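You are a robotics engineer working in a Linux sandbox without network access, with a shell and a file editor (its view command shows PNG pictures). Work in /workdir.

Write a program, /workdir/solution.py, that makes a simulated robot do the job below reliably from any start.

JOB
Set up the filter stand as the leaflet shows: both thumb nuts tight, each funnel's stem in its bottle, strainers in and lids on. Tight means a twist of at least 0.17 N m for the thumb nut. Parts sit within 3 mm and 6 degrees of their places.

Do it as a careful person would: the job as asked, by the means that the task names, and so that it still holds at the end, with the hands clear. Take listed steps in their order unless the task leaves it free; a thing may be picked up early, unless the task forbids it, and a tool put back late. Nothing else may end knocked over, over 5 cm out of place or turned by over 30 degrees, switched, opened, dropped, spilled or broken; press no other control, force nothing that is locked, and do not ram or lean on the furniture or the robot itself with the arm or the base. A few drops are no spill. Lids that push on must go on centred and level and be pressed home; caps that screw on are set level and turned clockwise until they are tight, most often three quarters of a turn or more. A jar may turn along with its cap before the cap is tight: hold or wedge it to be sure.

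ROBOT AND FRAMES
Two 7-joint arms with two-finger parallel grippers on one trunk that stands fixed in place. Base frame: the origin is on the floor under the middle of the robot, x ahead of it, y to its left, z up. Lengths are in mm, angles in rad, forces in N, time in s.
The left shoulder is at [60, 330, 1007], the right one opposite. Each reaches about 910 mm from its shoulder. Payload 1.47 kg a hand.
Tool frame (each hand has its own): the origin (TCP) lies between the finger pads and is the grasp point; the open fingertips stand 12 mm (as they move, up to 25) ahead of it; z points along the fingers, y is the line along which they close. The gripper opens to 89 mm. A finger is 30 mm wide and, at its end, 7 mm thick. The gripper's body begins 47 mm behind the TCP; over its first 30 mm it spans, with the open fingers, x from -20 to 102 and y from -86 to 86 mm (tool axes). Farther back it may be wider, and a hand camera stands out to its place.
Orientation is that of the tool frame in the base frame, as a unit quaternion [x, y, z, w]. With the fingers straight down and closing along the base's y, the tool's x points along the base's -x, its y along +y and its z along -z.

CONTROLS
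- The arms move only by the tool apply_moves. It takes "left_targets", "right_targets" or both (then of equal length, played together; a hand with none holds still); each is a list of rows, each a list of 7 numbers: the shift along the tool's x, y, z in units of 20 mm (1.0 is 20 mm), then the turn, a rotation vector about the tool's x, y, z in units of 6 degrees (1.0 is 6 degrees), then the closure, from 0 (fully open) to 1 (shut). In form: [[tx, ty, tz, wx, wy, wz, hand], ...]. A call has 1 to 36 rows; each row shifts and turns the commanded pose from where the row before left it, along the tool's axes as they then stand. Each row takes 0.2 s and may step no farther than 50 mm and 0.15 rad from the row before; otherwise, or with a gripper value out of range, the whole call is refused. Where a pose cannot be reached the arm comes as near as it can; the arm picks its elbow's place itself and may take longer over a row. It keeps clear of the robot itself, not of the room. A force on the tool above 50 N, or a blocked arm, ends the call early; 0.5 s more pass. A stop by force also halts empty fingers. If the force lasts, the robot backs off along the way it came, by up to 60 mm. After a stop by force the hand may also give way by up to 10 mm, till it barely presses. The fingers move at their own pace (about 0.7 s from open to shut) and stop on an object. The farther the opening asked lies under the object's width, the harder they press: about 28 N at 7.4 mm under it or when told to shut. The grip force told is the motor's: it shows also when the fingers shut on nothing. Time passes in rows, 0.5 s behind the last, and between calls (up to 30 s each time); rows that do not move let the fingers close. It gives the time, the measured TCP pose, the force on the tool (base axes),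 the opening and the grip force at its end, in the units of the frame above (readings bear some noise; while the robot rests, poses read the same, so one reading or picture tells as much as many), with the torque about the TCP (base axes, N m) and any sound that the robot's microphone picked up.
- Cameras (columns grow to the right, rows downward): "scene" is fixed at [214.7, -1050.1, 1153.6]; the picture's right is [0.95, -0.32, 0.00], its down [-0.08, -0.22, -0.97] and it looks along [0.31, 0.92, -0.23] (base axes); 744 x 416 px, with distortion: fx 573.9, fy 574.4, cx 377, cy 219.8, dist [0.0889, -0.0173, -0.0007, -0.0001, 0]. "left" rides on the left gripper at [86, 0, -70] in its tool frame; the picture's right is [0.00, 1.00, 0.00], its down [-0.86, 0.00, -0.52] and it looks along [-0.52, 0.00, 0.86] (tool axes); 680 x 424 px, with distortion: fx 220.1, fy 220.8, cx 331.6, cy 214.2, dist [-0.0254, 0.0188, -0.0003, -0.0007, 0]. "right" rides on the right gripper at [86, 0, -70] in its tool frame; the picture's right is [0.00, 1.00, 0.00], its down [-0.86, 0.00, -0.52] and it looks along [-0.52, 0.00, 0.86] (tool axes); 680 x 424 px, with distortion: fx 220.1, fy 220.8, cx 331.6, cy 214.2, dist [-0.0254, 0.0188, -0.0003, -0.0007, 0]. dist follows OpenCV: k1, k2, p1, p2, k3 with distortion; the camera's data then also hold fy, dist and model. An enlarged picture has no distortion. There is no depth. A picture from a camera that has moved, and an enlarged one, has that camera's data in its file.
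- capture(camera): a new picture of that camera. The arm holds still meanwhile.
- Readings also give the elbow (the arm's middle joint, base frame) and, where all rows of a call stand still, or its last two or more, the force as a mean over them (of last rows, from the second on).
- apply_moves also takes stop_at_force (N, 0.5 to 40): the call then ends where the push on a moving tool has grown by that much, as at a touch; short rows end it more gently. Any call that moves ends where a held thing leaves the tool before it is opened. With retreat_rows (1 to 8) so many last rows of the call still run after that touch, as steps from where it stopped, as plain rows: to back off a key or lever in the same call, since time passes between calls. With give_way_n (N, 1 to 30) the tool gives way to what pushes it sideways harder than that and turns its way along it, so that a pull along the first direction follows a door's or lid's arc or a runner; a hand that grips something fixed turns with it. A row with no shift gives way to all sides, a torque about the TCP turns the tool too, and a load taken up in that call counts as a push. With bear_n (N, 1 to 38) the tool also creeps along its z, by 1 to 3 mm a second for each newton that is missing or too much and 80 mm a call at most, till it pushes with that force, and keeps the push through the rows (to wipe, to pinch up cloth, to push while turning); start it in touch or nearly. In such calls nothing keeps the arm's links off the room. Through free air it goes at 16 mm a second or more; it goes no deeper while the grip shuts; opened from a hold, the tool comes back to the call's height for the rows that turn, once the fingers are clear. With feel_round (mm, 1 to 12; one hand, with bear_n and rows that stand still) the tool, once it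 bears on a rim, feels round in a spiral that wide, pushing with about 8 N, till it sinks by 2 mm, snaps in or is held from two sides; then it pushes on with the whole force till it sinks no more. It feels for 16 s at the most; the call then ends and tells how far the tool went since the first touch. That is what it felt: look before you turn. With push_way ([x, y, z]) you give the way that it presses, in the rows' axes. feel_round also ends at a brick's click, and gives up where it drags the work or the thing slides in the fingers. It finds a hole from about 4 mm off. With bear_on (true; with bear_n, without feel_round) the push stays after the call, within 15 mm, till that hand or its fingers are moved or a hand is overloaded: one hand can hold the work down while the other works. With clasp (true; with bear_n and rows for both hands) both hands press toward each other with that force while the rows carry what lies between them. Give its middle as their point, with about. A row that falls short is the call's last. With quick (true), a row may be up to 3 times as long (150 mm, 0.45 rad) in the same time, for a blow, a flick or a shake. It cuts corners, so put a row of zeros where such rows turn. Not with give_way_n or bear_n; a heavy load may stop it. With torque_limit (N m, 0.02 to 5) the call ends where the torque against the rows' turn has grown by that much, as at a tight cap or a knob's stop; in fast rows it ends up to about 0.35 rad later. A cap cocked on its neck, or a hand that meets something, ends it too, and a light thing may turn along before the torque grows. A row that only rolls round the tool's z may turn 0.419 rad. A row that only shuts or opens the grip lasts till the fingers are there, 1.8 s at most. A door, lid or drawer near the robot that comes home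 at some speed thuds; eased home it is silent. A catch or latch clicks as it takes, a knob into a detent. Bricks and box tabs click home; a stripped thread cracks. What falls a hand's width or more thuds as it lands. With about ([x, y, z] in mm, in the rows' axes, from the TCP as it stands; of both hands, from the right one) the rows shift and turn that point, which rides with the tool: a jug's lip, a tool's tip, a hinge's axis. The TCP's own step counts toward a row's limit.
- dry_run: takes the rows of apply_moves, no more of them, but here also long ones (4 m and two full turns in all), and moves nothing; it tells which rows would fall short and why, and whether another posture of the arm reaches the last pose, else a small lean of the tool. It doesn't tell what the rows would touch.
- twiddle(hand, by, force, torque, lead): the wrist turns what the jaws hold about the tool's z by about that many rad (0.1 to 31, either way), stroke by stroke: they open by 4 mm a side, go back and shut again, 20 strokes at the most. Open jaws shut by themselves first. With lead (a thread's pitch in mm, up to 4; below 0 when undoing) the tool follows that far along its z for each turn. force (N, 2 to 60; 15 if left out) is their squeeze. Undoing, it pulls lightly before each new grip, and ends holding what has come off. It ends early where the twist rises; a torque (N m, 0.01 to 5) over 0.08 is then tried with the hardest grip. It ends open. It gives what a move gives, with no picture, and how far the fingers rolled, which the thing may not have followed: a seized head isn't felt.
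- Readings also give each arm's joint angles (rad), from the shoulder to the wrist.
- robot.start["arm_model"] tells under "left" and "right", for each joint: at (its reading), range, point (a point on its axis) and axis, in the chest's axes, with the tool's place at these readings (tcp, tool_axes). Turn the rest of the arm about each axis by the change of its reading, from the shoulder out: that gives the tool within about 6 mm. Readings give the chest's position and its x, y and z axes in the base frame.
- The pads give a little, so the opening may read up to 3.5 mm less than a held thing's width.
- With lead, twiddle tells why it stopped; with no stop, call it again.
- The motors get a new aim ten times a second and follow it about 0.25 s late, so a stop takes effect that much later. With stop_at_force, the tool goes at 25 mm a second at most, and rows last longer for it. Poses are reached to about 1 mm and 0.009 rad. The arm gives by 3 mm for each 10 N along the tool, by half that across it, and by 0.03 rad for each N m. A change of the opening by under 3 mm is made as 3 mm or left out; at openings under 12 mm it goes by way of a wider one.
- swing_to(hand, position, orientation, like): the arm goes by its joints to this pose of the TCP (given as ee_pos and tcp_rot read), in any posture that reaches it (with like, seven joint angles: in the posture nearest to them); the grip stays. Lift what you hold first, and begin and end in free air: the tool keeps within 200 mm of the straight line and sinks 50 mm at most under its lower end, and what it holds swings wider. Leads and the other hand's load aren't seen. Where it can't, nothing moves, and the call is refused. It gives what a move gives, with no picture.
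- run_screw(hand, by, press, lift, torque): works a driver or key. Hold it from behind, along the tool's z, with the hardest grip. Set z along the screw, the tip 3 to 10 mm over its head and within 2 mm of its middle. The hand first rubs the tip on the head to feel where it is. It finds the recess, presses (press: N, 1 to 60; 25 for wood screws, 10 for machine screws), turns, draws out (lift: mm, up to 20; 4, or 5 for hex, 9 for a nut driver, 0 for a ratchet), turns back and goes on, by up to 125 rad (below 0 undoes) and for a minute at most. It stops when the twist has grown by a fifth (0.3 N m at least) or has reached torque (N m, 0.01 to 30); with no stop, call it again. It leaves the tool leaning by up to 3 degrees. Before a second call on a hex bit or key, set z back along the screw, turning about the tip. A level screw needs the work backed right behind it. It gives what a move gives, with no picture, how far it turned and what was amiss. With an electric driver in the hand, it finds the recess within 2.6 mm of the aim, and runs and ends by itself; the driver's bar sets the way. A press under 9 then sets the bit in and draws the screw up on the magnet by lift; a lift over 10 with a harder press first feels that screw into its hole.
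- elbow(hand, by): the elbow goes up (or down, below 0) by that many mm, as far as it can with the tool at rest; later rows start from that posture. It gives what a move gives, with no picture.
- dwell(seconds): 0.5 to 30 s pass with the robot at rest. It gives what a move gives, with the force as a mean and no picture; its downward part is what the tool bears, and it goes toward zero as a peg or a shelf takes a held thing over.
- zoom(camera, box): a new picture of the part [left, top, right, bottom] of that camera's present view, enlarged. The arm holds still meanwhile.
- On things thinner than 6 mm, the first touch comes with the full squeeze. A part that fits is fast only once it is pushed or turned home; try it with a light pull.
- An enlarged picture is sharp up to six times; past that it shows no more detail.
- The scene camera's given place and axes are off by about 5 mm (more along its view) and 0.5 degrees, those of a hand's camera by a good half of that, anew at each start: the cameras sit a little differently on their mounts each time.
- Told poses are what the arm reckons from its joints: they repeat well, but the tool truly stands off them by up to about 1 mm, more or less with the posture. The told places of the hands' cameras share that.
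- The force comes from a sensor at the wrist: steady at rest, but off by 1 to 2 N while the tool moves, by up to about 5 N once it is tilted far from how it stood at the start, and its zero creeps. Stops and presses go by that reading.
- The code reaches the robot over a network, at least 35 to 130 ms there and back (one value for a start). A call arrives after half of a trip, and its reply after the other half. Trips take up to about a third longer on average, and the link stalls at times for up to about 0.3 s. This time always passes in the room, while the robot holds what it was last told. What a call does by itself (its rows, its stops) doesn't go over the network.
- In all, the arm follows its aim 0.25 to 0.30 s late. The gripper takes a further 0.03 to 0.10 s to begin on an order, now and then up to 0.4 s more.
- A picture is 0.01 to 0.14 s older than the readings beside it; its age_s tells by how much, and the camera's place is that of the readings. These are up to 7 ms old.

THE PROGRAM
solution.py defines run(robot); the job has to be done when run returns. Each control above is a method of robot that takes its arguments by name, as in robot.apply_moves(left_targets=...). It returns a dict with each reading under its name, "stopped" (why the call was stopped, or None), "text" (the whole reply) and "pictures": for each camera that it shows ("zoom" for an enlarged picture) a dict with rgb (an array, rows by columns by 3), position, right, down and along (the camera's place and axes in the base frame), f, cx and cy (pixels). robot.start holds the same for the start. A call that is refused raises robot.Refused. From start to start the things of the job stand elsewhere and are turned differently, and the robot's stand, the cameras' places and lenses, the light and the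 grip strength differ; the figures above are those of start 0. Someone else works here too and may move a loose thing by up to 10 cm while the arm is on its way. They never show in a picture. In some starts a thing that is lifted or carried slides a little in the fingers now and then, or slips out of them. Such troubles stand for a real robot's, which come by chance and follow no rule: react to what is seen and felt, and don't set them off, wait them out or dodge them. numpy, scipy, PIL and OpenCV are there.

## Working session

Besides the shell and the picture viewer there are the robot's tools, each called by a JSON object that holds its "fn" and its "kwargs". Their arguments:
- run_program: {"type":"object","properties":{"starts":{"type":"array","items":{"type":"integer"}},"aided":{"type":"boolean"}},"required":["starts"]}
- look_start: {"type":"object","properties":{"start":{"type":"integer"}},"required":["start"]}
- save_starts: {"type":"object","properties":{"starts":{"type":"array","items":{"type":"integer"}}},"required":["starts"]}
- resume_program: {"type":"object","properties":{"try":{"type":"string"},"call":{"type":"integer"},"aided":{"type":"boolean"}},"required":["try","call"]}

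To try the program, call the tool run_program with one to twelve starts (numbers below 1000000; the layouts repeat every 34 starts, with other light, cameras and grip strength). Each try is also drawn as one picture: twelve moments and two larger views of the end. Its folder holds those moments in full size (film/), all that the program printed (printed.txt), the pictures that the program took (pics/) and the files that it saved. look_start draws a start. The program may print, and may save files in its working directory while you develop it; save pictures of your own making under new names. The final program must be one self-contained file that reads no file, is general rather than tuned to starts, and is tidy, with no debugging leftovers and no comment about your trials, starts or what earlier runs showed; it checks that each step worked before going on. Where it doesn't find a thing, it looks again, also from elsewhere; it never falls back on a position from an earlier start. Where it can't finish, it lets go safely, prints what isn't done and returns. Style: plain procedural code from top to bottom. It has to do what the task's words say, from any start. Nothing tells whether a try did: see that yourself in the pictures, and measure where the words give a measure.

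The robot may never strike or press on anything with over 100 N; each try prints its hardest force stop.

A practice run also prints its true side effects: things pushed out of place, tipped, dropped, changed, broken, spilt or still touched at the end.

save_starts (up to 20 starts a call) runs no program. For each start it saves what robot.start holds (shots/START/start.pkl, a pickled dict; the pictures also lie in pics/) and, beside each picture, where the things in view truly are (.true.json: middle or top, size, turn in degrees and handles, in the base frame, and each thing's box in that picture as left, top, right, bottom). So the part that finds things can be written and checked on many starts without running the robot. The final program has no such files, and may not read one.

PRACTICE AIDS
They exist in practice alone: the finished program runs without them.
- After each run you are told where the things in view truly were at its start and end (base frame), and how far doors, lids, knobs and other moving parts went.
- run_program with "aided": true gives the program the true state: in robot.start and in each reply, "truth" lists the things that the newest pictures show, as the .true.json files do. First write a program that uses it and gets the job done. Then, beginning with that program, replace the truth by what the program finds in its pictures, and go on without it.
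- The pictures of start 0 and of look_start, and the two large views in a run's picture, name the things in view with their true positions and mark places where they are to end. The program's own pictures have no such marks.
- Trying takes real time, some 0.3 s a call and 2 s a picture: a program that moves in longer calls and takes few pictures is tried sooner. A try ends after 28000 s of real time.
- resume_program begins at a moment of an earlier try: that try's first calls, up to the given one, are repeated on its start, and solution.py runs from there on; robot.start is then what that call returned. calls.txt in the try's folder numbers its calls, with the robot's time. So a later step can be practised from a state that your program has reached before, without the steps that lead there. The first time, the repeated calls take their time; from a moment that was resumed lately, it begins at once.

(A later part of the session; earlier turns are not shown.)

```bash
cd /workdir && ls && cat build.sh && wc -l src/*.py
```

```text
__pycache__
all.txt
build.sh
cam.py
dbg.py
dev.py
e1.py
e2.py
e3.py
ed.py
exp_lib.py
lib.py
meas.py
mont.py
pics
runs
sf.py
shots
show.py
solution.py
src
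start0
t1.py
t10.py
t11.py
t2.py
t3.py
t4.py
t5.py
t6.py
t7.py
t8.py
t9.py
tags.py
tr.py
v
#!/bin/bash
# build.sh            -> final ; build.sh dev [extra.py] -> with dev wrapper
cd /workdir
if [ -z "$1" ]; then cat src/[1-9]*.py > solution.py; else cat src/[1-9]*.py dev.py $2 > solution.py; fi
python3 -m py_compile solution.py && wc -l solution.py
   19 src/10_head.py
  181 src/20_shapes.py
  152 src/30_fit.py
  218 src/40_arm.py
  220 src/50_plan.py
   42 src/60_look.py
  167 src/65_find.py
   50 src/70_survey.py
  232 src/80_job.py
   30 src/90_run.py
 1311 total
```

```bash
cd /workdir && cat src/10_head.py src/20_shapes.py src/30_fit.py
```

```text
"""Sets up the filter stand in the leaflet's order: bottles, posts, bridge, nuts, funnels, strainers, lids.

Lengths are in mm, angles in rad. A pose is a 4 x 4 matrix; a part's own frame has its origin
under the middle of its foot and z up.
"""
import functools
import itertools
from types import SimpleNamespace

import cv2
import numpy as np
from scipy import ndimage, optimize
from scipy.spatial.transform import Rotation

DEG = np.pi / 180
UP = np.array([0.0, 0.0, 1.0])
HANDS = ("left", "right")
TABLE = 740.0


# ---------------------------------------------------------------- poses

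def frame(position=(0, 0, 0), turn=(0, 0, 0)):
    pose = np.eye(4)
    pose[:3, :3] = Rotation.from_rotvec(np.array(turn, float)).as_matrix()
    pose[:3, 3] = position
    return pose


def upright(x, y, z, yaw=0.0):
    return frame((x, y, z), (0, 0, yaw))


def inverse(pose):
    return np.linalg.inv(pose)


def carry(pose, points):
    return np.asarray(points, float) @ pose[:3, :3].T + pose[:3, 3]


def shifted(pose, shift):
    return frame(shift) @ pose


def turned(pose, turn, point):
    return frame(point, turn) @ frame(-np.asarray(point, float)) @ pose


def turn_of(pose):
    return Rotation.from_matrix(pose[:3, :3]).as_rotvec()


def yaw_of(pose):
    return np.arctan2(pose[1, 0], pose[0, 0])


def lean_of(pose):
    return np.arccos(np.clip(pose[2, 2], -1, 1))


def wrap(angle, period=2 * np.pi):
    return (angle + period / 2) % period - period / 2


def norm(vectors):
    return np.linalg.norm(vectors, axis=-1)


# ---------------------------------------------------------------- shapes of the parts

def lathe(levels, x=0.0, y=0.0, solid=True):
    """A round body or hole; levels are (z, radius)."""
    z, radius = np.array(levels, float).T
    return SimpleNamespace(round=True, z=z, a=radius, b=radius, at=np.array([x, y, 0.0]), solid=solid)


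def prism(levels, x=0.0, y=0.0, solid=True):
    """A four-sided body or hole; levels are (z, half length, half width)."""
    z, a, b = np.array(levels, float).T
    return SimpleNamespace(round=False, z=z, a=a, b=b, at=np.array([x, y, 0.0]), solid=solid)


POST_X, BOTTLE_X = 88.0, 36.0
SHAPES = {
    "base": [prism([(0, 108, 48), (24, 108, 48)])]
    + [lathe([(18, 24.6), (23, 24.6), (24, 25.6)], s * BOTTLE_X, solid=False) for s in (-1, 1)]
    + [prism([(6, 7.2, 7.2), (23, 7.2, 7.2), (24, 8.2, 8.2)], s * POST_X, solid=False) for s in (-1, 1)],
    "bridge": [prism([(0, 106, 29), (12, 106, 29)])]
    + [lathe([(0, 23.2), (11, 23.2), (12, 24.2)], s * BOTTLE_X, solid=False) for s in (-1, 1)]
    + [lathe([(0, 4.7), (11, 4.7), (12, 5.7)], s * POST_X, solid=False) for s in (-1, 1)],
    "bottle": [lathe([(0, 24), (64, 24), (78, 11.3), (92, 11.3)]), lathe([(78, 9.3), (92, 9.3)], solid=False)],
    "post": [prism([(0, 7, 7), (146.5, 7, 7)]), lathe([(146.5, 4), (169, 4), (170, 3)])],
    "nut": [lathe([(0, 12.2), (13, 12.2)]), lathe([(0, 4.2), (13, 4.2)], solid=False)],
    "funnel": [lathe([(0, 3.5), (34, 3.7), (64, 22.7), (68, 22.7)]), lathe([(68, 27), (82, 27)]),
               lathe([(36, 2), (68, 22), (68.1, 24), (82, 24)], solid=False)],
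    "strainer": [lathe([(0, 2), (30, 19)]), lathe([(30, 23), (38, 23)]), lathe([(38, 27), (51, 27)]),
                 lathe([(3, 1.5), (32, 19.5), (38, 19.5)], solid=False), lathe([(38, 23.2), (51, 23.2)], solid=False)],
    "lid": [lathe([(0, 23), (6, 23)]), lathe([(6, 27), (9.5, 27)]), lathe([(9.5, 7), (27, 7)])],
    "block": [prism([(0, 55, 45), (26, 55, 45)])],
    "rack": [prism([(0, 78, 78), (78, 78, 78)])]
    + [lathe([(72, 23.5), (78, 23.5)], 40 * s, 40 * t, solid=False) for s in (-1, 1) for t in (-1, 1)],
}

# The edges of one fully open finger that stand out against the table, in the tool frame.
FINGER_EDGES = np.array([[(-10, 44.4, 10.15), (10, 44.4, 10.15)], [(-14.5, 44.4, -8), (-14.5, 44.4, 7)],
                         [(14.1, 47.4, 11.13), (14.1, 50.4, 11.13)], [(16, 51.3, 0), (16, 51.3, 9)]])


def height_of(kind):
    return max(body.z[-1] for body in SHAPES[kind])


def depth_in(body, points):
    """About how deep the points lie in a body; below zero outside of it."""
    x, y, z = np.moveaxis(points - body.at, -1, 0)
    a, b = np.interp(z, body.z, body.a), np.interp(z, body.z, body.b)
    side = a - np.hypot(x, y) if body.round else np.minimum(a - abs(x), b - abs(y))
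    beyond = 0 if body.solid else 1.0
    return np.minimum(side, np.minimum(z - body.z[0], body.z[-1] - z) + beyond)


def hidden(kind, points, eye):
    """Which points (in a part's frame) that part hides from the eye."""
    way = eye - points
    way /= norm(way)[:, None]
    samples = points[:, None] + way[:, None] * (0.6 * 1.13 ** np.arange(48))[:, None]
    inside = np.zeros(samples.shape[:2], bool)
    for body in SHAPES[kind]:
        if body.solid:
            inside |= depth_in(body, samples) > 0.12
        else:
            inside &= depth_in(body, samples) < -0.12
    return inside.any(axis=1)


def outline(kind, eye, spacing):
    """Points and directions of the edges that a part shows to an eye given in its frame."""
    points, ways = [], []

    def line(p, q):
        count = max(1, int(norm(q - p) / spacing))
        if norm(q - p) > 2:
            points.append(p + np.outer((np.arange(count) + 0.5) / count, q - p))
            ways.append(np.tile((q - p) / norm(q - p), (count, 1)))

    if kind == "fingers":
        for ends in np.vstack([FINGER_EDGES, FINGER_EDGES * (1, -1, 1)]):
            line(*ends)
        return np.vstack(points), np.vstack(ways)
    for body in SHAPES[kind]:
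        if body.round:
            offset = eye - body.at
            for z, radius in zip(body.z, body.a):
                angle = np.linspace(0, 2 * np.pi, max(10, int(2 * np.pi * radius / spacing)), endpoint=False)
                points.append(body.at + np.c_[radius * np.cos(angle), radius * np.sin(angle), z + 0 * angle])
                ways.append(np.c_[-np.sin(angle), np.cos(angle), 0 * angle])
            for i in range(len(body.z) - 1 if body.solid else 0):
                slope = (body.a[i + 1] - body.a[i]) / (body.z[i + 1] - body.z[i])
                cosine = (body.a[i] + slope * (offset[2] - body.z[i])) / (norm(offset[:2]) + 1e-6)
                for sign in (-1, 1) if abs(cosine) < 1 else ():
                    angle = np.arctan2(offset[1], offset[0]) + sign * np.arccos(cosine)
                    line(*[body.at + (body.a[j] * np.cos(angle), body.a[j] * np.sin(angle), body.z[j])
                           for j in (i, i + 1)])
        else:
            corners = [[body.at + (s * a, t * b, z) for s, t in ((1, 1), (-1, 1), (-1, -1), (1, -1))]
                       for z, a, b in zip(body.z, body.a, body.b)]
            for i, k in itertools.product(range(len(corners)), range(4)):
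                line(corners[i][k - 1], corners[i][k])
                if i:
                    line(corners[i - 1][k], corners[i][k])
    points, ways = np.vstack(points), np.vstack(ways)
    seen = ~hidden(kind, points, eye)
    return points[seen], ways[seen]


def tip_reach(width):
    """How far the fingertips stand ahead of the TCP at this opening."""
    return np.sqrt(55.0 ** 2 - (width / 2 - 9.0) ** 2) - 30.0


def hand_boxes(width):
    """The gripper as boxes (low corner, high corner) in the tool frame."""
    tip, half = tip_reach(width), width / 2
    boxes = [((-38, -62, -200), (38, 62, -62)), ((60, -24, -105), (104, 24, -55))]
    for sign in (-1, 1):
        for x, inner, outer, back, front in ((15, 0, 8, 22, 0), (15, 0, 13, 42, 22), (14, 2, 28, 62, 40),
                                             (16, -half + 10, 40, 95, 58)):
            y = sorted((sign * (half + inner), sign * (half + outer)))
            boxes.append(((-x, y[0], tip - back), (x, y[1], tip - front)))
    return np.array(boxes, float)


def behind_boxes(boxes, points, eye):
    way = (points - eye)[:, None]
    way = np.where(abs(way) < 1e-9, 1e-9, way)
    low, high = (boxes[:, 0] - eye) / way, (boxes[:, 1] - eye) / way
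    enter, leave = np.minimum(low, high).max(axis=2), np.maximum(low, high).min(axis=2)
    return ((enter < leave) & (enter < 1) & (leave > 0)).any(axis=1)


# ---------------------------------------------------------------- fitting shapes to pictures

def project(view, points):
    """Pixels and depths of points of the room."""
    local = carry(inverse(view.pose), points)
    depth = local[..., 2]
    x, y = np.moveaxis(local[..., :2] / np.maximum(depth, 1.0)[..., None], -1, 0)
    k1, k2, p1, p2, k3 = view.dist
    r2 = np.minimum(x * x + y * y, 4.0)
    gain = 1 + r2 * (k1 + r2 * (k2 + r2 * k3))
    u = x * gain + 2 * p1 * x * y + p2 * (r2 + 2 * x * x)
    v = y * gain + p1 * (r2 + 2 * y * y) + 2 * p2 * x * y
    pixels = np.stack([view.fx * u + view.cx, view.fy * v + view.cy], axis=-1)
    return np.where(depth[..., None] > 10, pixels, -1e4), depth


def sample(image, pixels):
    return cv2.remap(image, pixels.astype(np.float32), None, cv2.INTER_LINEAR)


def make_view(picture, correction, tool=None, width=0.0):
    told = np.eye(4)
    told[:3] = np.c_[picture["right"], picture["down"], picture["along"], picture["position"]]
    told[:3, :3] = Rotation.from_matrix(told[:3, :3]).as_matrix()
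    return SimpleNamespace(told=told, pose=told @ correction, tool=tool, width=width, rgb=picture["rgb"],
                           fx=picture["f"], fy=picture.get("fy", picture["f"]), cx=picture["cx"], cy=picture["cy"],
                           dist=picture.get("dist", (0, 0, 0, 0, 0)), slopes=None, tint=None)


def slopes_of(view):
    """The picture's colour slopes along its columns and rows, and the slope that mere grain gives."""
    if view.slopes is None:
        smooth = cv2.GaussianBlur(view.rgb.astype(np.float32), (0, 0), 1.0)
        light = cv2.blur(smooth.mean(axis=2), (31, 31))[..., None] + 40
        du, dv = (cv2.Scharr(smooth, cv2.CV_32F, i, 1 - i) / (32 * light) for i in (1, 0))
        view.slopes = du, dv, max(0.004, 3 * np.percentile(norm(du[::3, ::3]), 40))
    return view.slopes


def in_sight(view, points, others=()):
    """Which points the picture shows, neither behind the gripper nor behind one of the other parts."""
    pixels, _ = project(view, points)
    size = np.array(view.rgb.shape[1::-1])
    seen = ((pixels > 3) & (pixels < size - 4)).all(axis=1)
    eye = view.pose[:3, 3]
    if view.tool is not None:
        local = inverse(view.tool)
        seen &= ~behind_boxes(np.delete(hand_boxes(view.width), 1, axis=0), carry(local, points), carry(local, eye))
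    for other in others:
        local = inverse(other.pose)
        if seen.any():
            seen[seen] = ~hidden(other.kind, carry(local, points[seen]), carry(local, eye))
    return seen


def find_edges(view, kind, pose, reach, others, spacing):
    """For each visible point of a part's outline: the picture's edges within reach across it.

    Gives the points, the direction in the room in which each is measured, the edges' offsets (mm),
    their weights and the size of a pixel there; None if the part is out of sight.
    """
    points, ways = outline(kind, carry(inverse(pose), view.pose[:3, 3]), spacing)
    points, ways = carry(pose, points), ways @ pose[:3, :3].T
    across = np.cross(ways, points - view.pose[:3, 3])
    seen = in_sight(view, points, others) & (norm(across) > 0.15 * norm(points - view.pose[:3, 3]))
    if seen.sum() < 8:
        return None
    points, ways, across = points[seen], ways[seen], across[seen] / norm(across[seen])[:, None]
    pixels, _ = project(view, points)
    along = project(view, points + 0.1 * ways)[0] - pixels
    along /= norm(along)[:, None]
    normal = along[:, ::-1] * (1, -1)
    scale = ((project(view, points + 0.1 * across)[0] - pixels) * normal).sum(axis=1) * 10
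    normal, scale = normal * np.sign(scale)[:, None], abs(scale)
    count = int(min(120, reach * np.median(scale))) + 4
    steps = np.arange(-count, count + 1)
    du, dv, grain = slopes_of(view)
    line = pixels[:, None] + steps[:, None] * normal[:, None]
    gu, gv = [sum(sample(d, line + t * along[:, None]) for t in (-1.5, 0, 1.5)) / 3 for d in (du, dv)]
    strength = norm(gu * normal[:, None, :1] + gv * normal[:, None, 1:])
    askew = norm(gu * along[:, None, :1] + gv * along[:, None, 1:])
    before, here, after = strength[:, :-2], strength[:, 1:-1], strength[:, 2:]
    weight = here ** 2 / (here ** 2 + grain ** 2 + 6 * askew[:, 1:-1] ** 2) * (0.6 + 0.4 * here / (here + 6 * grain))
    weight *= (here > before) & (here >= after)
    offset = steps[1:-1] + 0.5 * (before - after) / np.minimum(before - 2 * here + after, -1e-9)
    best = np.argsort(-weight, axis=1)[:, :int(5 + reach)]
    weight, offset = np.take_along_axis(weight, best, 1), np.take_along_axis(offset, best, 1)
    return points, across, np.where(weight > 0, offset, 0) / scale[:, None], weight, 1 / scale


def agreement(moves, offset, weight, width):
    """How well each outline point, moved across by so much, lies on an edge of the picture."""
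    return weight * np.exp(-0.5 * ((offset - moves[..., None]) / width[:, None]) ** 2)


def fit(kind, pose, views, freedom, others=(), pivot=None, spacing=2.0):
    """The pose near the given one at which a part's outline lies best on the pictures' edges.

    freedom has a row (shift, turn) for each way in which the part may be off, as long as it may be off.
    Gives the pose, the share of the visible outline that lies on edges, and that outline's length.
    """
    freedom = np.array(freedom, float)
    pivot = carry(pose, (0, 0, height_of(kind))) if pivot is None else pivot
    random = np.random.default_rng(0)
    start, total, score, length = pose, np.zeros(len(freedom)), 0.0, 0.0
    size = np.mean(norm(carry(pose, outline(kind, np.array([90.0, 0, 400]), 6)[0]) - pivot))
    reach = (norm(freedom[:, :3]) + 1.3 * size * norm(freedom[:, 3:])).max() * 1.3
    for stage, widths in enumerate(((1.0, 0.7), (0.6, 0.4), (0.3, 0.25, 0.2))):
        found = [find_edges(view, kind, pose, (reach, 3.0, 1.5)[stage], others, spacing * (1.5, 1, 1)[stage])
                 for view in views]
        found = [edges for edges in found if edges is not None]
        if not found:
            return start, 0.0, 0.0
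        columns = min(edges[2].shape[1] for edges in found)
        points, across, pixel = (np.concatenate([edges[i] for edges in found]) for i in (0, 1, 4))
        offset, weight = (np.vstack([edges[i][:, :columns] for edges in found]) for i in (2, 3))
        centre = pivot + total @ freedom[:, :3]
        effect = np.c_[across, np.cross(points - centre, across)] @ freedom.T
        trials = np.zeros((1, len(freedom)))
        if stage == 0:
            trials = np.vstack([trials, random.uniform(-1, 1, (400 * len(freedom), len(freedom)))])
            trials[1::2] *= 0.5
            blur = np.hypot(max(0.8, reach / 10), 0.6 * pixel)
            grid = np.linspace(-reach * 1.5, reach * 1.5, 121)
            table = agreement(np.tile(grid[:, None], (1, len(points))), offset, weight, blur).max(axis=2)
            index = np.clip(np.rint((trials @ effect.T - grid[0]) / (grid[1] - grid[0])), 0, 120).astype(int)
            trials = trials[np.argsort(-table[index, np.arange(len(points))].sum(axis=1))[:10]]
        elif stage == 1:
            nudge = 1.0 / np.maximum(abs(effect).mean(axis=0) * 1.5, 1.0)
            trials = np.vstack([trials, np.diag(nudge), -np.diag(nudge)])
        for width in np.repeat(widths, 3):
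            blur = np.hypot(width, 0.5 * pixel)
            match = agreement(trials @ effect.T, offset, weight, blur)
            pull = match / (match.sum(axis=2, keepdims=True) + 0.1) * weight / blur[:, None] ** 2
            stiffness = np.einsum("ni,tn,nj->tij", effect, pull.sum(axis=2), effect, optimize=True)
            force = (pull * offset).sum(axis=2) @ effect - 4 * total
            trials = np.linalg.solve(stiffness + 4 * np.eye(len(freedom)), force[..., None])[..., 0]
        scores = agreement(trials @ effect.T, offset, weight, blur).max(axis=2).mean(axis=1)
        step = trials[scores.argmax()] @ freedom
        total = total + trials[scores.argmax()]
        pose = shifted(turned(pose, step[3:], centre), step[:3])
        score, length = scores.max(), len(points) * spacing
    return pose, score, length


def free(x=0.0, y=0.0, z=0.0, roll=0.0, pitch=0.0, yaw=0.0, axes=np.eye(4)):
    """Rows of freedom for fit: shifts (mm) along and turns (degrees) about the axes of a pose."""
    rows = np.diag([x, y, z, roll * DEG, pitch * DEG, yaw * DEG])
    rows = rows[rows.any(axis=1)]
    return np.c_[rows[:, :3] @ axes[:3, :3].T, rows[:, 3:] @ axes[:3, :3].T]
```

```bash
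cd /workdir && cat src/40_arm.py src/50_plan.py
```

```text
# ---------------------------------------------------------------- the arms

class Trouble(Exception):
    """A step did not work."""


state = SimpleNamespace()


def call(control, **arguments):
    reply = getattr(state.robot, control)(**arguments)
    if "left_ee_pos" in reply:
        state.reading = reply
    return reply


def tool_of(hand):
    pose = frame(state.reading[hand + "_ee_pos"])
    pose[:3, :3] = Rotation.from_quat(state.reading[hand + "_tcp_rot"]).as_matrix()
    return pose


def width_of(hand):
    return state.reading[hand + "_gripper_width"]


def force_of(hand):
    return np.array(state.reading[hand + "_force"])


def joints_of(hand):
    return np.array(state.reading[hand + "_joint angles"])


def tool_pose(position, heading, tilt=0.0):
    """Fingers down, the camera on the side of the heading, and the fingers leaning that way by tilt."""
    return frame(position, (0, 0, heading)) @ np.diag([1.0, -1.0, -1.0, 1.0]) @ frame(turn=(0, tilt, 0))


def heading_of(tool):
    return np.arctan2(tool[0, 1], -tool[1, 1])


def shoulder(hand):
    return state.chest + state.model[hand]["point"][0]


def bearing(hand, point):
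    x, y, _ = point - shoulder(hand)
    return np.arctan2(y, x)


def forward(hand, joints):
    """The tool's pose, the joints' axes and a point on each."""
    model = state.model[hand]
    axes, points = np.array(model["axis"]), np.array(model["point"])
    turns = Rotation.from_rotvec(axes * (joints - model["at"])[:, None]).as_matrix()
    turn, shift = np.eye(3), state.chest
    for i in range(7):
        own_shift = points[i] - turns[i] @ points[i]
        axes[i], points[i] = turn @ axes[i], turn @ points[i] + shift
        turn, shift = turn @ turns[i], shift + turn @ own_shift
    pose = np.eye(4)
    pose[:3, :3], pose[:3, 3] = turn @ np.array(model["tool_axes"]).T, turn @ model["tcp"] + shift
    return pose, axes, points


def follow(hand, joints, goal, rounds=2, inward=None):
    """Joint angles for a pose by least change, as the arm finds them.

    With inward, the elbow stands up and off the side wall, and that many mm farther from it.
    """
    for _ in range(rounds):
        pose, axes, points = forward(hand, joints)
        effect = np.vstack([np.cross(axes, pose[:3, 3] - points).T / 300, axes.T])
        error = np.r_[(goal[:3, 3] - pose[:3, 3]) / 300, turn_of(goal @ inverse(pose))]
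        if inward is not None:
            side = np.cross(UP, points[4] - points[0])
            side /= norm(side)
            row = np.r_[np.cross(axes[:3], points[3] - points[:3]) @ side, np.zeros(4)]
            effect = np.vstack([effect, row / 300])
            aside = (points[3] - points[0]) @ side
            wanted = -np.clip(points[3, 1] - aside * side[1] - 285, 0, 55) - inward
            error = np.r_[error, (wanted - aside) / 300]
        step = effect.T @ np.linalg.solve(effect @ effect.T + 1e-4 * np.eye(len(error)), error)
        joints = joints + step / max(1.0, abs(step).max() / 0.4)
    return joints


def elbow_of(hand, joints):
    return forward(hand, joints)[2][3]


def posture(hand, goal):
    """The wanted joint angles at a pose."""
    mirror = -1 if hand == "left" else 1
    azimuth = bearing(hand, goal[:3, 3])
    seed = np.array([mirror * azimuth, 0.4, 0, 1.5, 0, 1.0, -mirror * wrap(heading_of(goal) - azimuth)])
    return follow(hand, seed, goal, 12, inward=0)


def comfortable(hand, joints, goal):
    """Whether these joint angles reach the pose well inside their ranges and away from singular postures."""
    low, high = np.array(state.model[hand]["range"]).T
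    return (norm(forward(hand, joints)[0][:3, 3] - goal[:3, 3]) < 3 and 0.47 < joints[3] < 2.9 and joints[5] > 0.17
            and (joints > low + 0.12).all() and (joints < high - 0.12).all())


def stretch(hand, tool):
    """How far the wrist is from the shoulder; the arm spans 635 at the most."""
    way = tool[:3, 3] - 247 * tool[:3, 2] - shoulder(hand)
    along = way @ tool[:3, 2]
    return np.hypot(along, norm(way - along * tool[:3, 2]) - 76)


def within_reach(hand, tool, limit=625.0):
    """The pose, drawn level toward the shoulder as far as the arm's length asks."""
    for _ in range(4):
        azimuth = bearing(hand, tool[:3, 3])
        excess = max(0.0, stretch(hand, tool) - limit)
        tool = shifted(tool, -excess * np.array([np.cos(azimuth), np.sin(azimuth), 0]))
    return tool


def between(hand, start, goal, step=40.0, turn=0.14, wrist=None):
    """Poses from start to goal; the wrist rolls the way that its range allows."""
    azimuths = [bearing(hand, pose[:3, 3]) for pose in (start, goal)]
    first = wrap(heading_of(start) - azimuths[0])
    if wrist is not None:
        first = wrist + wrap(first - wrist)
    headings = [azimuths[0] + first, azimuths[1] + wrap(heading_of(goal) - azimuths[1])]
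    if abs(wrap(headings[1] - headings[0])) < 0.2:
        headings[1] = headings[0] + wrap(headings[1] - headings[0])
    leans = [inverse(tool_pose(pose[:3, 3], heading)) @ pose for pose, heading in zip((start, goal), headings)]
    change, roll = turn_of(inverse(leans[0]) @ leans[1]), headings[1] - headings[0]
    shift = goal[:3, 3] - start[:3, 3]
    count = int(np.ceil(max(norm(shift) / step, np.hypot(roll, norm(change)) / turn, 1)))
    return [tool_pose(start[:3, 3] + t * shift, headings[0] + t * roll) @ leans[0] @ frame(turn=t * change)
            for t in np.arange(1, count + 1) / count]


def rows_for(start, poses, closure):
    steps = [inverse(a) @ b for a, b in zip([start] + poses, poses)]
    return [[*map(float, step[:3, 3] / 20), *map(float, turn_of(step) / (6 * DEG)), closure] for step in steps]


def steps_to(start, goal, step):
    """Poses along the straight line from start to the position of goal."""
    shift = (goal - start)[:3, 3]
    count = int(np.ceil(norm(shift) / step - 0.01))
    return [shifted(start, shift * (i + 1) / count) for i in range(count)]


def drive(hand, poses, **options):
    """Moves through the poses; tells why the move was stopped, or None.

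    Rows go on from the commanded pose, of which state.aim keeps track.
    """
    rows = rows_for(state.aim[hand], poses, state.closure[hand])
    size = int(np.ceil(len(rows) / np.ceil(len(rows) / 36)))
    for i in range(0, len(rows), size):
        stopped = call("apply_moves", **{hand + "_targets": rows[i:i + size]}, **options)["stopped"]
        if stopped:
            break
    off = inverse(poses[-1]) @ tool_of(hand)
    share = 1.0 if stopped or norm(off[:3, 3]) > 7 else 0.0 if options else 0.4
    state.aim[hand] = poses[-1] @ frame(share * off[:3, 3], share * turn_of(off))
    part = state.held[hand]
    if part and width_of(hand) < GRIPS[part.kind][0] - 5.5:
        part.pose, state.held[hand] = tool_of(hand) @ part.in_hand, None
        raise Trouble(f"the {part.kind} is out of the fingers")
    return stopped


def glide(hand, poses, **options):
    """Moves through poses at which nothing should be met."""
    if drive(hand, poses + poses[-1:], **options):
        raise Trouble(f"the {hand} hand met something: {state.reading['stopped']}")


def slide(hand, goal, step=30.0, **options):
    """Moves straight to a pose near by."""
    glide(hand, between(hand, state.aim[hand], goal, step, 0.1), **options)


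def settle(hand, goal, point=(0, 0, 15), tolerance=0.5):
    """Moves to a pose near by and corrects until a point that rides with the tool is right above its place."""
    for _ in range(3):
        slide(hand, goal)
        if norm((carry(goal, point) - carry(tool_of(hand), point))[:2]) < tolerance:
            break


def closure_for(width):
    return float(np.clip(1 - width / 88.8, 0, 1))


def set_opening(hand, *widths):
    """Takes the fingers through these openings, a row for each."""
    state.closure[hand] = closure_for(widths[-1])
    call("apply_moves", **{hand + "_targets": [[0.0] * 6 + [closure_for(width)] for width in widths]})


def swivel(hand, wanted):
    """Swings the elbow to another posture, in steps so short that the tool stays where it is."""
    tool, joints = tool_of(hand), joints_of(hand)
    place = dict(position=state.reading[hand + "_ee_pos"], orientation=state.reading[hand + "_tcp_rot"])
    for count in range(1, 6):
        stops = [follow(hand, joints + (wanted - joints) * i / count, tool, 4) for i in range(count + 1)]
        if all(norm((forward(hand, (a + b) / 2)[0] - tool)[:3, 3]) < 8 for a, b in zip(stops, stops[1:])):
            break
    for stop in stops[1:]:
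        try:
            call("swing_to", hand=hand, like=[float(angle) for angle in stop], **place)
        except state.robot.Refused:
            break
    state.aim[hand] = tool_of(hand)

# ---------------------------------------------------------------- keeping clear of things

def thing(kind, pose):
    return SimpleNamespace(kind=kind, pose=pose, home=pose, placed=False, failed=[])


def box_points(low, high, spacing):
    axes = [np.linspace(a, b, int(np.ceil((b - a) / spacing)) + 1) for a, b in zip(low, high)]
    points = np.stack(np.meshgrid(*axes), axis=-1).reshape(-1, 3)
    return points[((points == low) | (points == high)).any(axis=1)]


def hand_points(width):
    return points_of_hand(round(width))


@functools.cache
def points_of_hand(width):
    return np.vstack([box_points(low, high, 8 if high[2] > -30 else 14) for low, high in hand_boxes(width)])


@functools.cache
def part_points(kind):
    points = []
    for body in SHAPES[kind]:
        for z in np.linspace(body.z[0], body.z[-1], int((body.z[-1] - body.z[0]) / 12) + 2) if body.solid else ():
            a, b = np.interp(z, body.z, body.a), np.interp(z, body.z, body.b)
            angle = np.arange(12) * np.pi / 6
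            points.append(np.c_[a * np.cos(angle), a * np.sin(angle), z + 0 * angle] if body.round
                          else box_points(np.array([-a, -b, z]), np.array([a, b, z]), 12))
    return np.vstack(points)


def gap_to(item, points):
    """The least distance from the points to a thing, its holes taken as filled."""
    x, y, z = carry(inverse(item.pose), points).T
    gap = np.inf
    for body in SHAPES[item.kind]:
        if body.solid:
            a, b = np.interp(z, body.z, body.a), np.interp(z, body.z, body.b)
            side = np.hypot(x, y) - a if body.round else np.maximum(abs(x) - a, abs(y) - b)
            beyond = np.maximum(body.z[0] - z, z - body.z[-1])
            gaps = np.where((side > 0) & (beyond > 0), np.hypot(side, beyond), np.maximum(side, beyond))
            gap = min(gap, gaps.min())
    return gap


def clearance(points, items):
    low, high = points.min(axis=0) - 140, points.max(axis=0) + 140
    near = [item for item in items if ((item.pose[:2, 3] > low[:2]) & (item.pose[:2, 3] < high[:2])).all()]
    points = points[points[:, 2] < TABLE + 260]
    return min([gap_to(item, points) for item in near if len(points)] + [100.0])


def wall_y():
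    """The side wall, taken to stand as close beside the parts as it can."""
    return max([485.0] + [part.home[1, 3] + 100 for part in state.things])


def room_clearance(points, near):
    """The gap to the side wall and to the leaflet, which leans back from behind the parts."""
    leaflet = max([near[0] + 45] + [part.home[0, 3] + 45 for part in state.things])
    return min(wall_y() - points[:, 1].max(), (leaflet + 0.45 * (points[:, 2] - TABLE) - points[:, 0]).min())


def route(hand, goal):
    """The lowest way to a pose that keeps the hand and its load above the things between: up, and onward."""
    start, held = state.aim[hand], state.held[hand]
    points = np.vstack([hand_points(width)[::3] for width in (width_of(hand), 88.8 * (1 - state.closure[hand]))])
    if held:
        points = np.vstack([hand_points(width_of(hand))[::3], carry(held.in_hand, part_points(held.kind))])
    items = [item for item in state.things if item is not held]
    wrist = joints_of(hand)[6] * (1 if hand == "left" else -1)
    ends = [clearance(carry(pose, points), items) for pose in (start, goal)]
    drop = max(pose[2, 3] - carry(pose, points)[:, 2].min() for pose in (start, goal))
    short = norm(goal[:2, 3] - start[:2, 3]) < 30 and norm(turn_of(inverse(start) @ goal)) < 0.3
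    floor = min(start[2, 3], goal[2, 3]) if short else TABLE + (120 if state.surveyed else 230) + drop
    limit = max(628, stretch(hand, start), stretch(hand, goal))
    best = None
    for height in floor + np.arange(0, 200, 15):
        tops = [within_reach(hand, shifted(pose, max(0, height - pose[2, 3]) * UP), limit) for pose in (start, goal)]
        up, down = steps_to(start, tops[0], 30), steps_to(tops[1], goal, 30)
        over = [within_reach(hand, pose, limit) for pose in between(hand, tops[0], tops[1], 30, wrist=wrist)]
        legs = (up, min(16, ends[0] - 2)), (over, min(16, min(ends) - 2) if short else 20), (down, min(16, ends[1] - 2))
        margin = min(clearance(carry(pose, points), items) - needed for poses, needed in legs for pose in poses)
        if best is None or margin > best[0] + 1:
            best = margin, up, over + down
        if margin >= 0:
            break
    if best[0] < -10:
        raise Trouble(f"no clear way for the {hand} hand")
    return best[1:]


def postures_along(hand, joints, poses):
    return list(itertools.accumulate(poses, lambda last, pose: follow(hand, last, pose), initial=joints))


def posture_before(hand, joints, poses):
    """The posture from which the arm passes the poses clear of the wall and ends well; None if the given one does."""
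    def clear(track):
        return max(elbow_of(hand, angles)[1] for angles in track) < wall_y() - 155

    track = postures_along(hand, joints, poses)
    wanted = follow(hand, track[-1], poses[-1], 12, inward=0)
    off = norm(elbow_of(hand, wanted) - elbow_of(hand, track[-1]))
    if clear(track) and off < 60 and comfortable(hand, track[-1], poses[-1]):
        return None
    for inward in range(0, 130, 25):
        wanted = follow(hand, wanted, poses[-1], 12, inward=inward)
        track = postures_along(hand, wanted, poses[-2::-1] + [forward(hand, joints)[0]])
        if clear(track):
            break
    return track[-1]


def travel(hand, goal):
    """Takes a hand to a pose in free air, with the other hand out of the way."""
    other = HANDS[1 - HANDS.index(hand)]
    if state.busy == other:
        park(other)
    state.busy = hand
    up, onward = route(hand, goal)
    wanted = posture_before(hand, postures_along(hand, joints_of(hand), up)[-1], onward)
    if wanted is None:
        glide(hand, up + onward)
    else:
        if up:
            glide(hand, up)
        swivel(hand, wanted)
        glide(hand, onward)


def park(hand):
    travel(hand, tool_pose((430, 300, 1100) if hand == "left" else (420, -470, 1100), 0.0))
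    state.busy = None


# ---------------------------------------------------------------- choosing a grip

# The width across the grip, and the height of the fingertips on the part.
GRIPS = {"bottle": (48, 38), "post": (14, 108), "bridge": (58, 1.5), "nut": (24, 1.5), "funnel": (54, 69.5),
         "strainer": (54, 40), "lid": (14, 11.5)}

# How far a part goes down from where it enters until it sits.
ENTRY = {"bottle": 6, "post": 18, "bridge": 23.5, "nut": 11.5, "funnel": 68, "strainer": 38, "lid": 6}

# Half of the turn that a leaning hand gives a nut in one stroke.
STROKE = 45 * DEG


def grip_on(kind, pose, heading, tilt, along=0.0):
    """The tool's pose when it holds a part that stands at this pose; heading is in the part's frame."""
    width, tips = GRIPS[kind]
    edge = -7.0 * min(1.0, tilt / (25 * DEG)) * (kind != "bridge")
    crossing = (along, 0, tips + (edge + 15) * np.sin(tilt))
    return pose @ tool_pose(crossing, heading, tilt) @ frame((-edge, 0, -tip_reach(width)))


def rise_over(kind):
    """How far the hand goes up from its grip until the fingertips are level with the part's top."""
    return height_of(kind) - GRIPS[kind][1]


def draw_out(part):
    """How far a part has to go straight up to be free of what it stands in."""
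    foot = part.pose[None, :3, 3] + UP
    holders = [item for item in state.things if item is not part and gap_to(item, foot) < 3]
    return max([0] + [item.pose[2, 3] + height_of(item.kind) - part.pose[2, 3] for item in holders]) + 18


def grip_cost(hand, tool, tilt, opening, lift, items):
    """How awkward it is to work at this pose and up to lift above it; inf where it can't be done."""
    swing = abs(wrap(heading_of(tool) - bearing(hand, tool[:3, 3])))
    reach = max(stretch(hand, tool), stretch(hand, shifted(tool, lift * UP)))
    if swing > (150 if tilt == 0 else 85) * DEG or reach > 633:
        return np.inf
    points = carry(tool, hand_points(opening))
    gap = clearance(np.vstack([points, points[points[:, 2] < tool[2, 3] + 70] + 25 * UP]), items)
    room = room_clearance(points, tool[:3, 3])
    if gap < 0.5 or room < -15:
        return np.inf
    return 20 / (gap + 1) + max(0, 25 - room) / 8 + max(0, reach - 600) / 15 + (swing / (150 * DEG)) ** 2 * 0.7


def grip_options(hand, part, goal, tilt, along):
    """The least awkward grips on a part where it stands, and those at its goal, each as (cost, tool pose)."""
    kind, width = part.kind, GRIPS[part.kind][0]
    items = [item for item in state.things if item is not part]
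    around = [item for item in items if not (item.kind == "bridge" and item.placed)]
    picks, places = [], []
    for heading in np.arange(0, 360, {"post": 90, "bridge": 180, "nut": 30}.get(kind, 15)) * DEG:
        tool = grip_on(kind, part.pose, heading, tilt, along * np.cos(heading))
        lift = max(draw_out(part), rise_over(kind) + 8)
        picks.append((grip_cost(hand, tool, tilt, width + 16, lift, items), tool))
        tool = grip_on(kind, goal, heading, tilt, along * np.cos(heading))
        places.append((grip_cost(hand, tool, tilt, width + 9, ENTRY[kind] + 6, around), tool))
    if kind == "nut" and tilt:
        middle = bearing(hand, goal[:3, 3]) - yaw_of(goal)
        tools = [grip_on(kind, goal, middle + side * STROKE, tilt) for side in (1, 0, -1)]
        places = [(2 + max(grip_cost(hand, tool, tilt, width + 9, ENTRY[kind] + 6, around) for tool in tools), tools[0])]
    return [sorted(grips, key=lambda grip: grip[0])[:4] for grips in (picks, places)]


def choose_grip(part, goal):
    """The hand, the tool's pose at the part and that at its goal with which the part is best moved."""
    best = (np.inf,)
    alongs = (0, -20, 20, -40, 40) if part.kind == "bridge" else (0,)
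    for tilt, along, hand in itertools.product(np.arange(0, 60, 8) * DEG, alongs, HANDS):
        extra = tilt / (12 * DEG) + abs(along) / 20 + part.failed.count((hand, tilt, along)) * 3
        if extra < best[0]:
            picks, places = ([grip for grip in grips if grip[0] < np.inf
                              and comfortable(hand, posture(hand, grip[1]), grip[1])][:1]
                             for grips in grip_options(hand, part, goal, tilt, along))
            if picks and places and picks[0][0] + places[0][0] + extra < best[0]:
                best = picks[0][0] + places[0][0] + extra, (hand, tilt, along), picks[0][1], places[0][1]
    if best[0] == np.inf:
        raise Trouble(f"no grip reaches the {part.kind} and its place")
    return best[1:]
```

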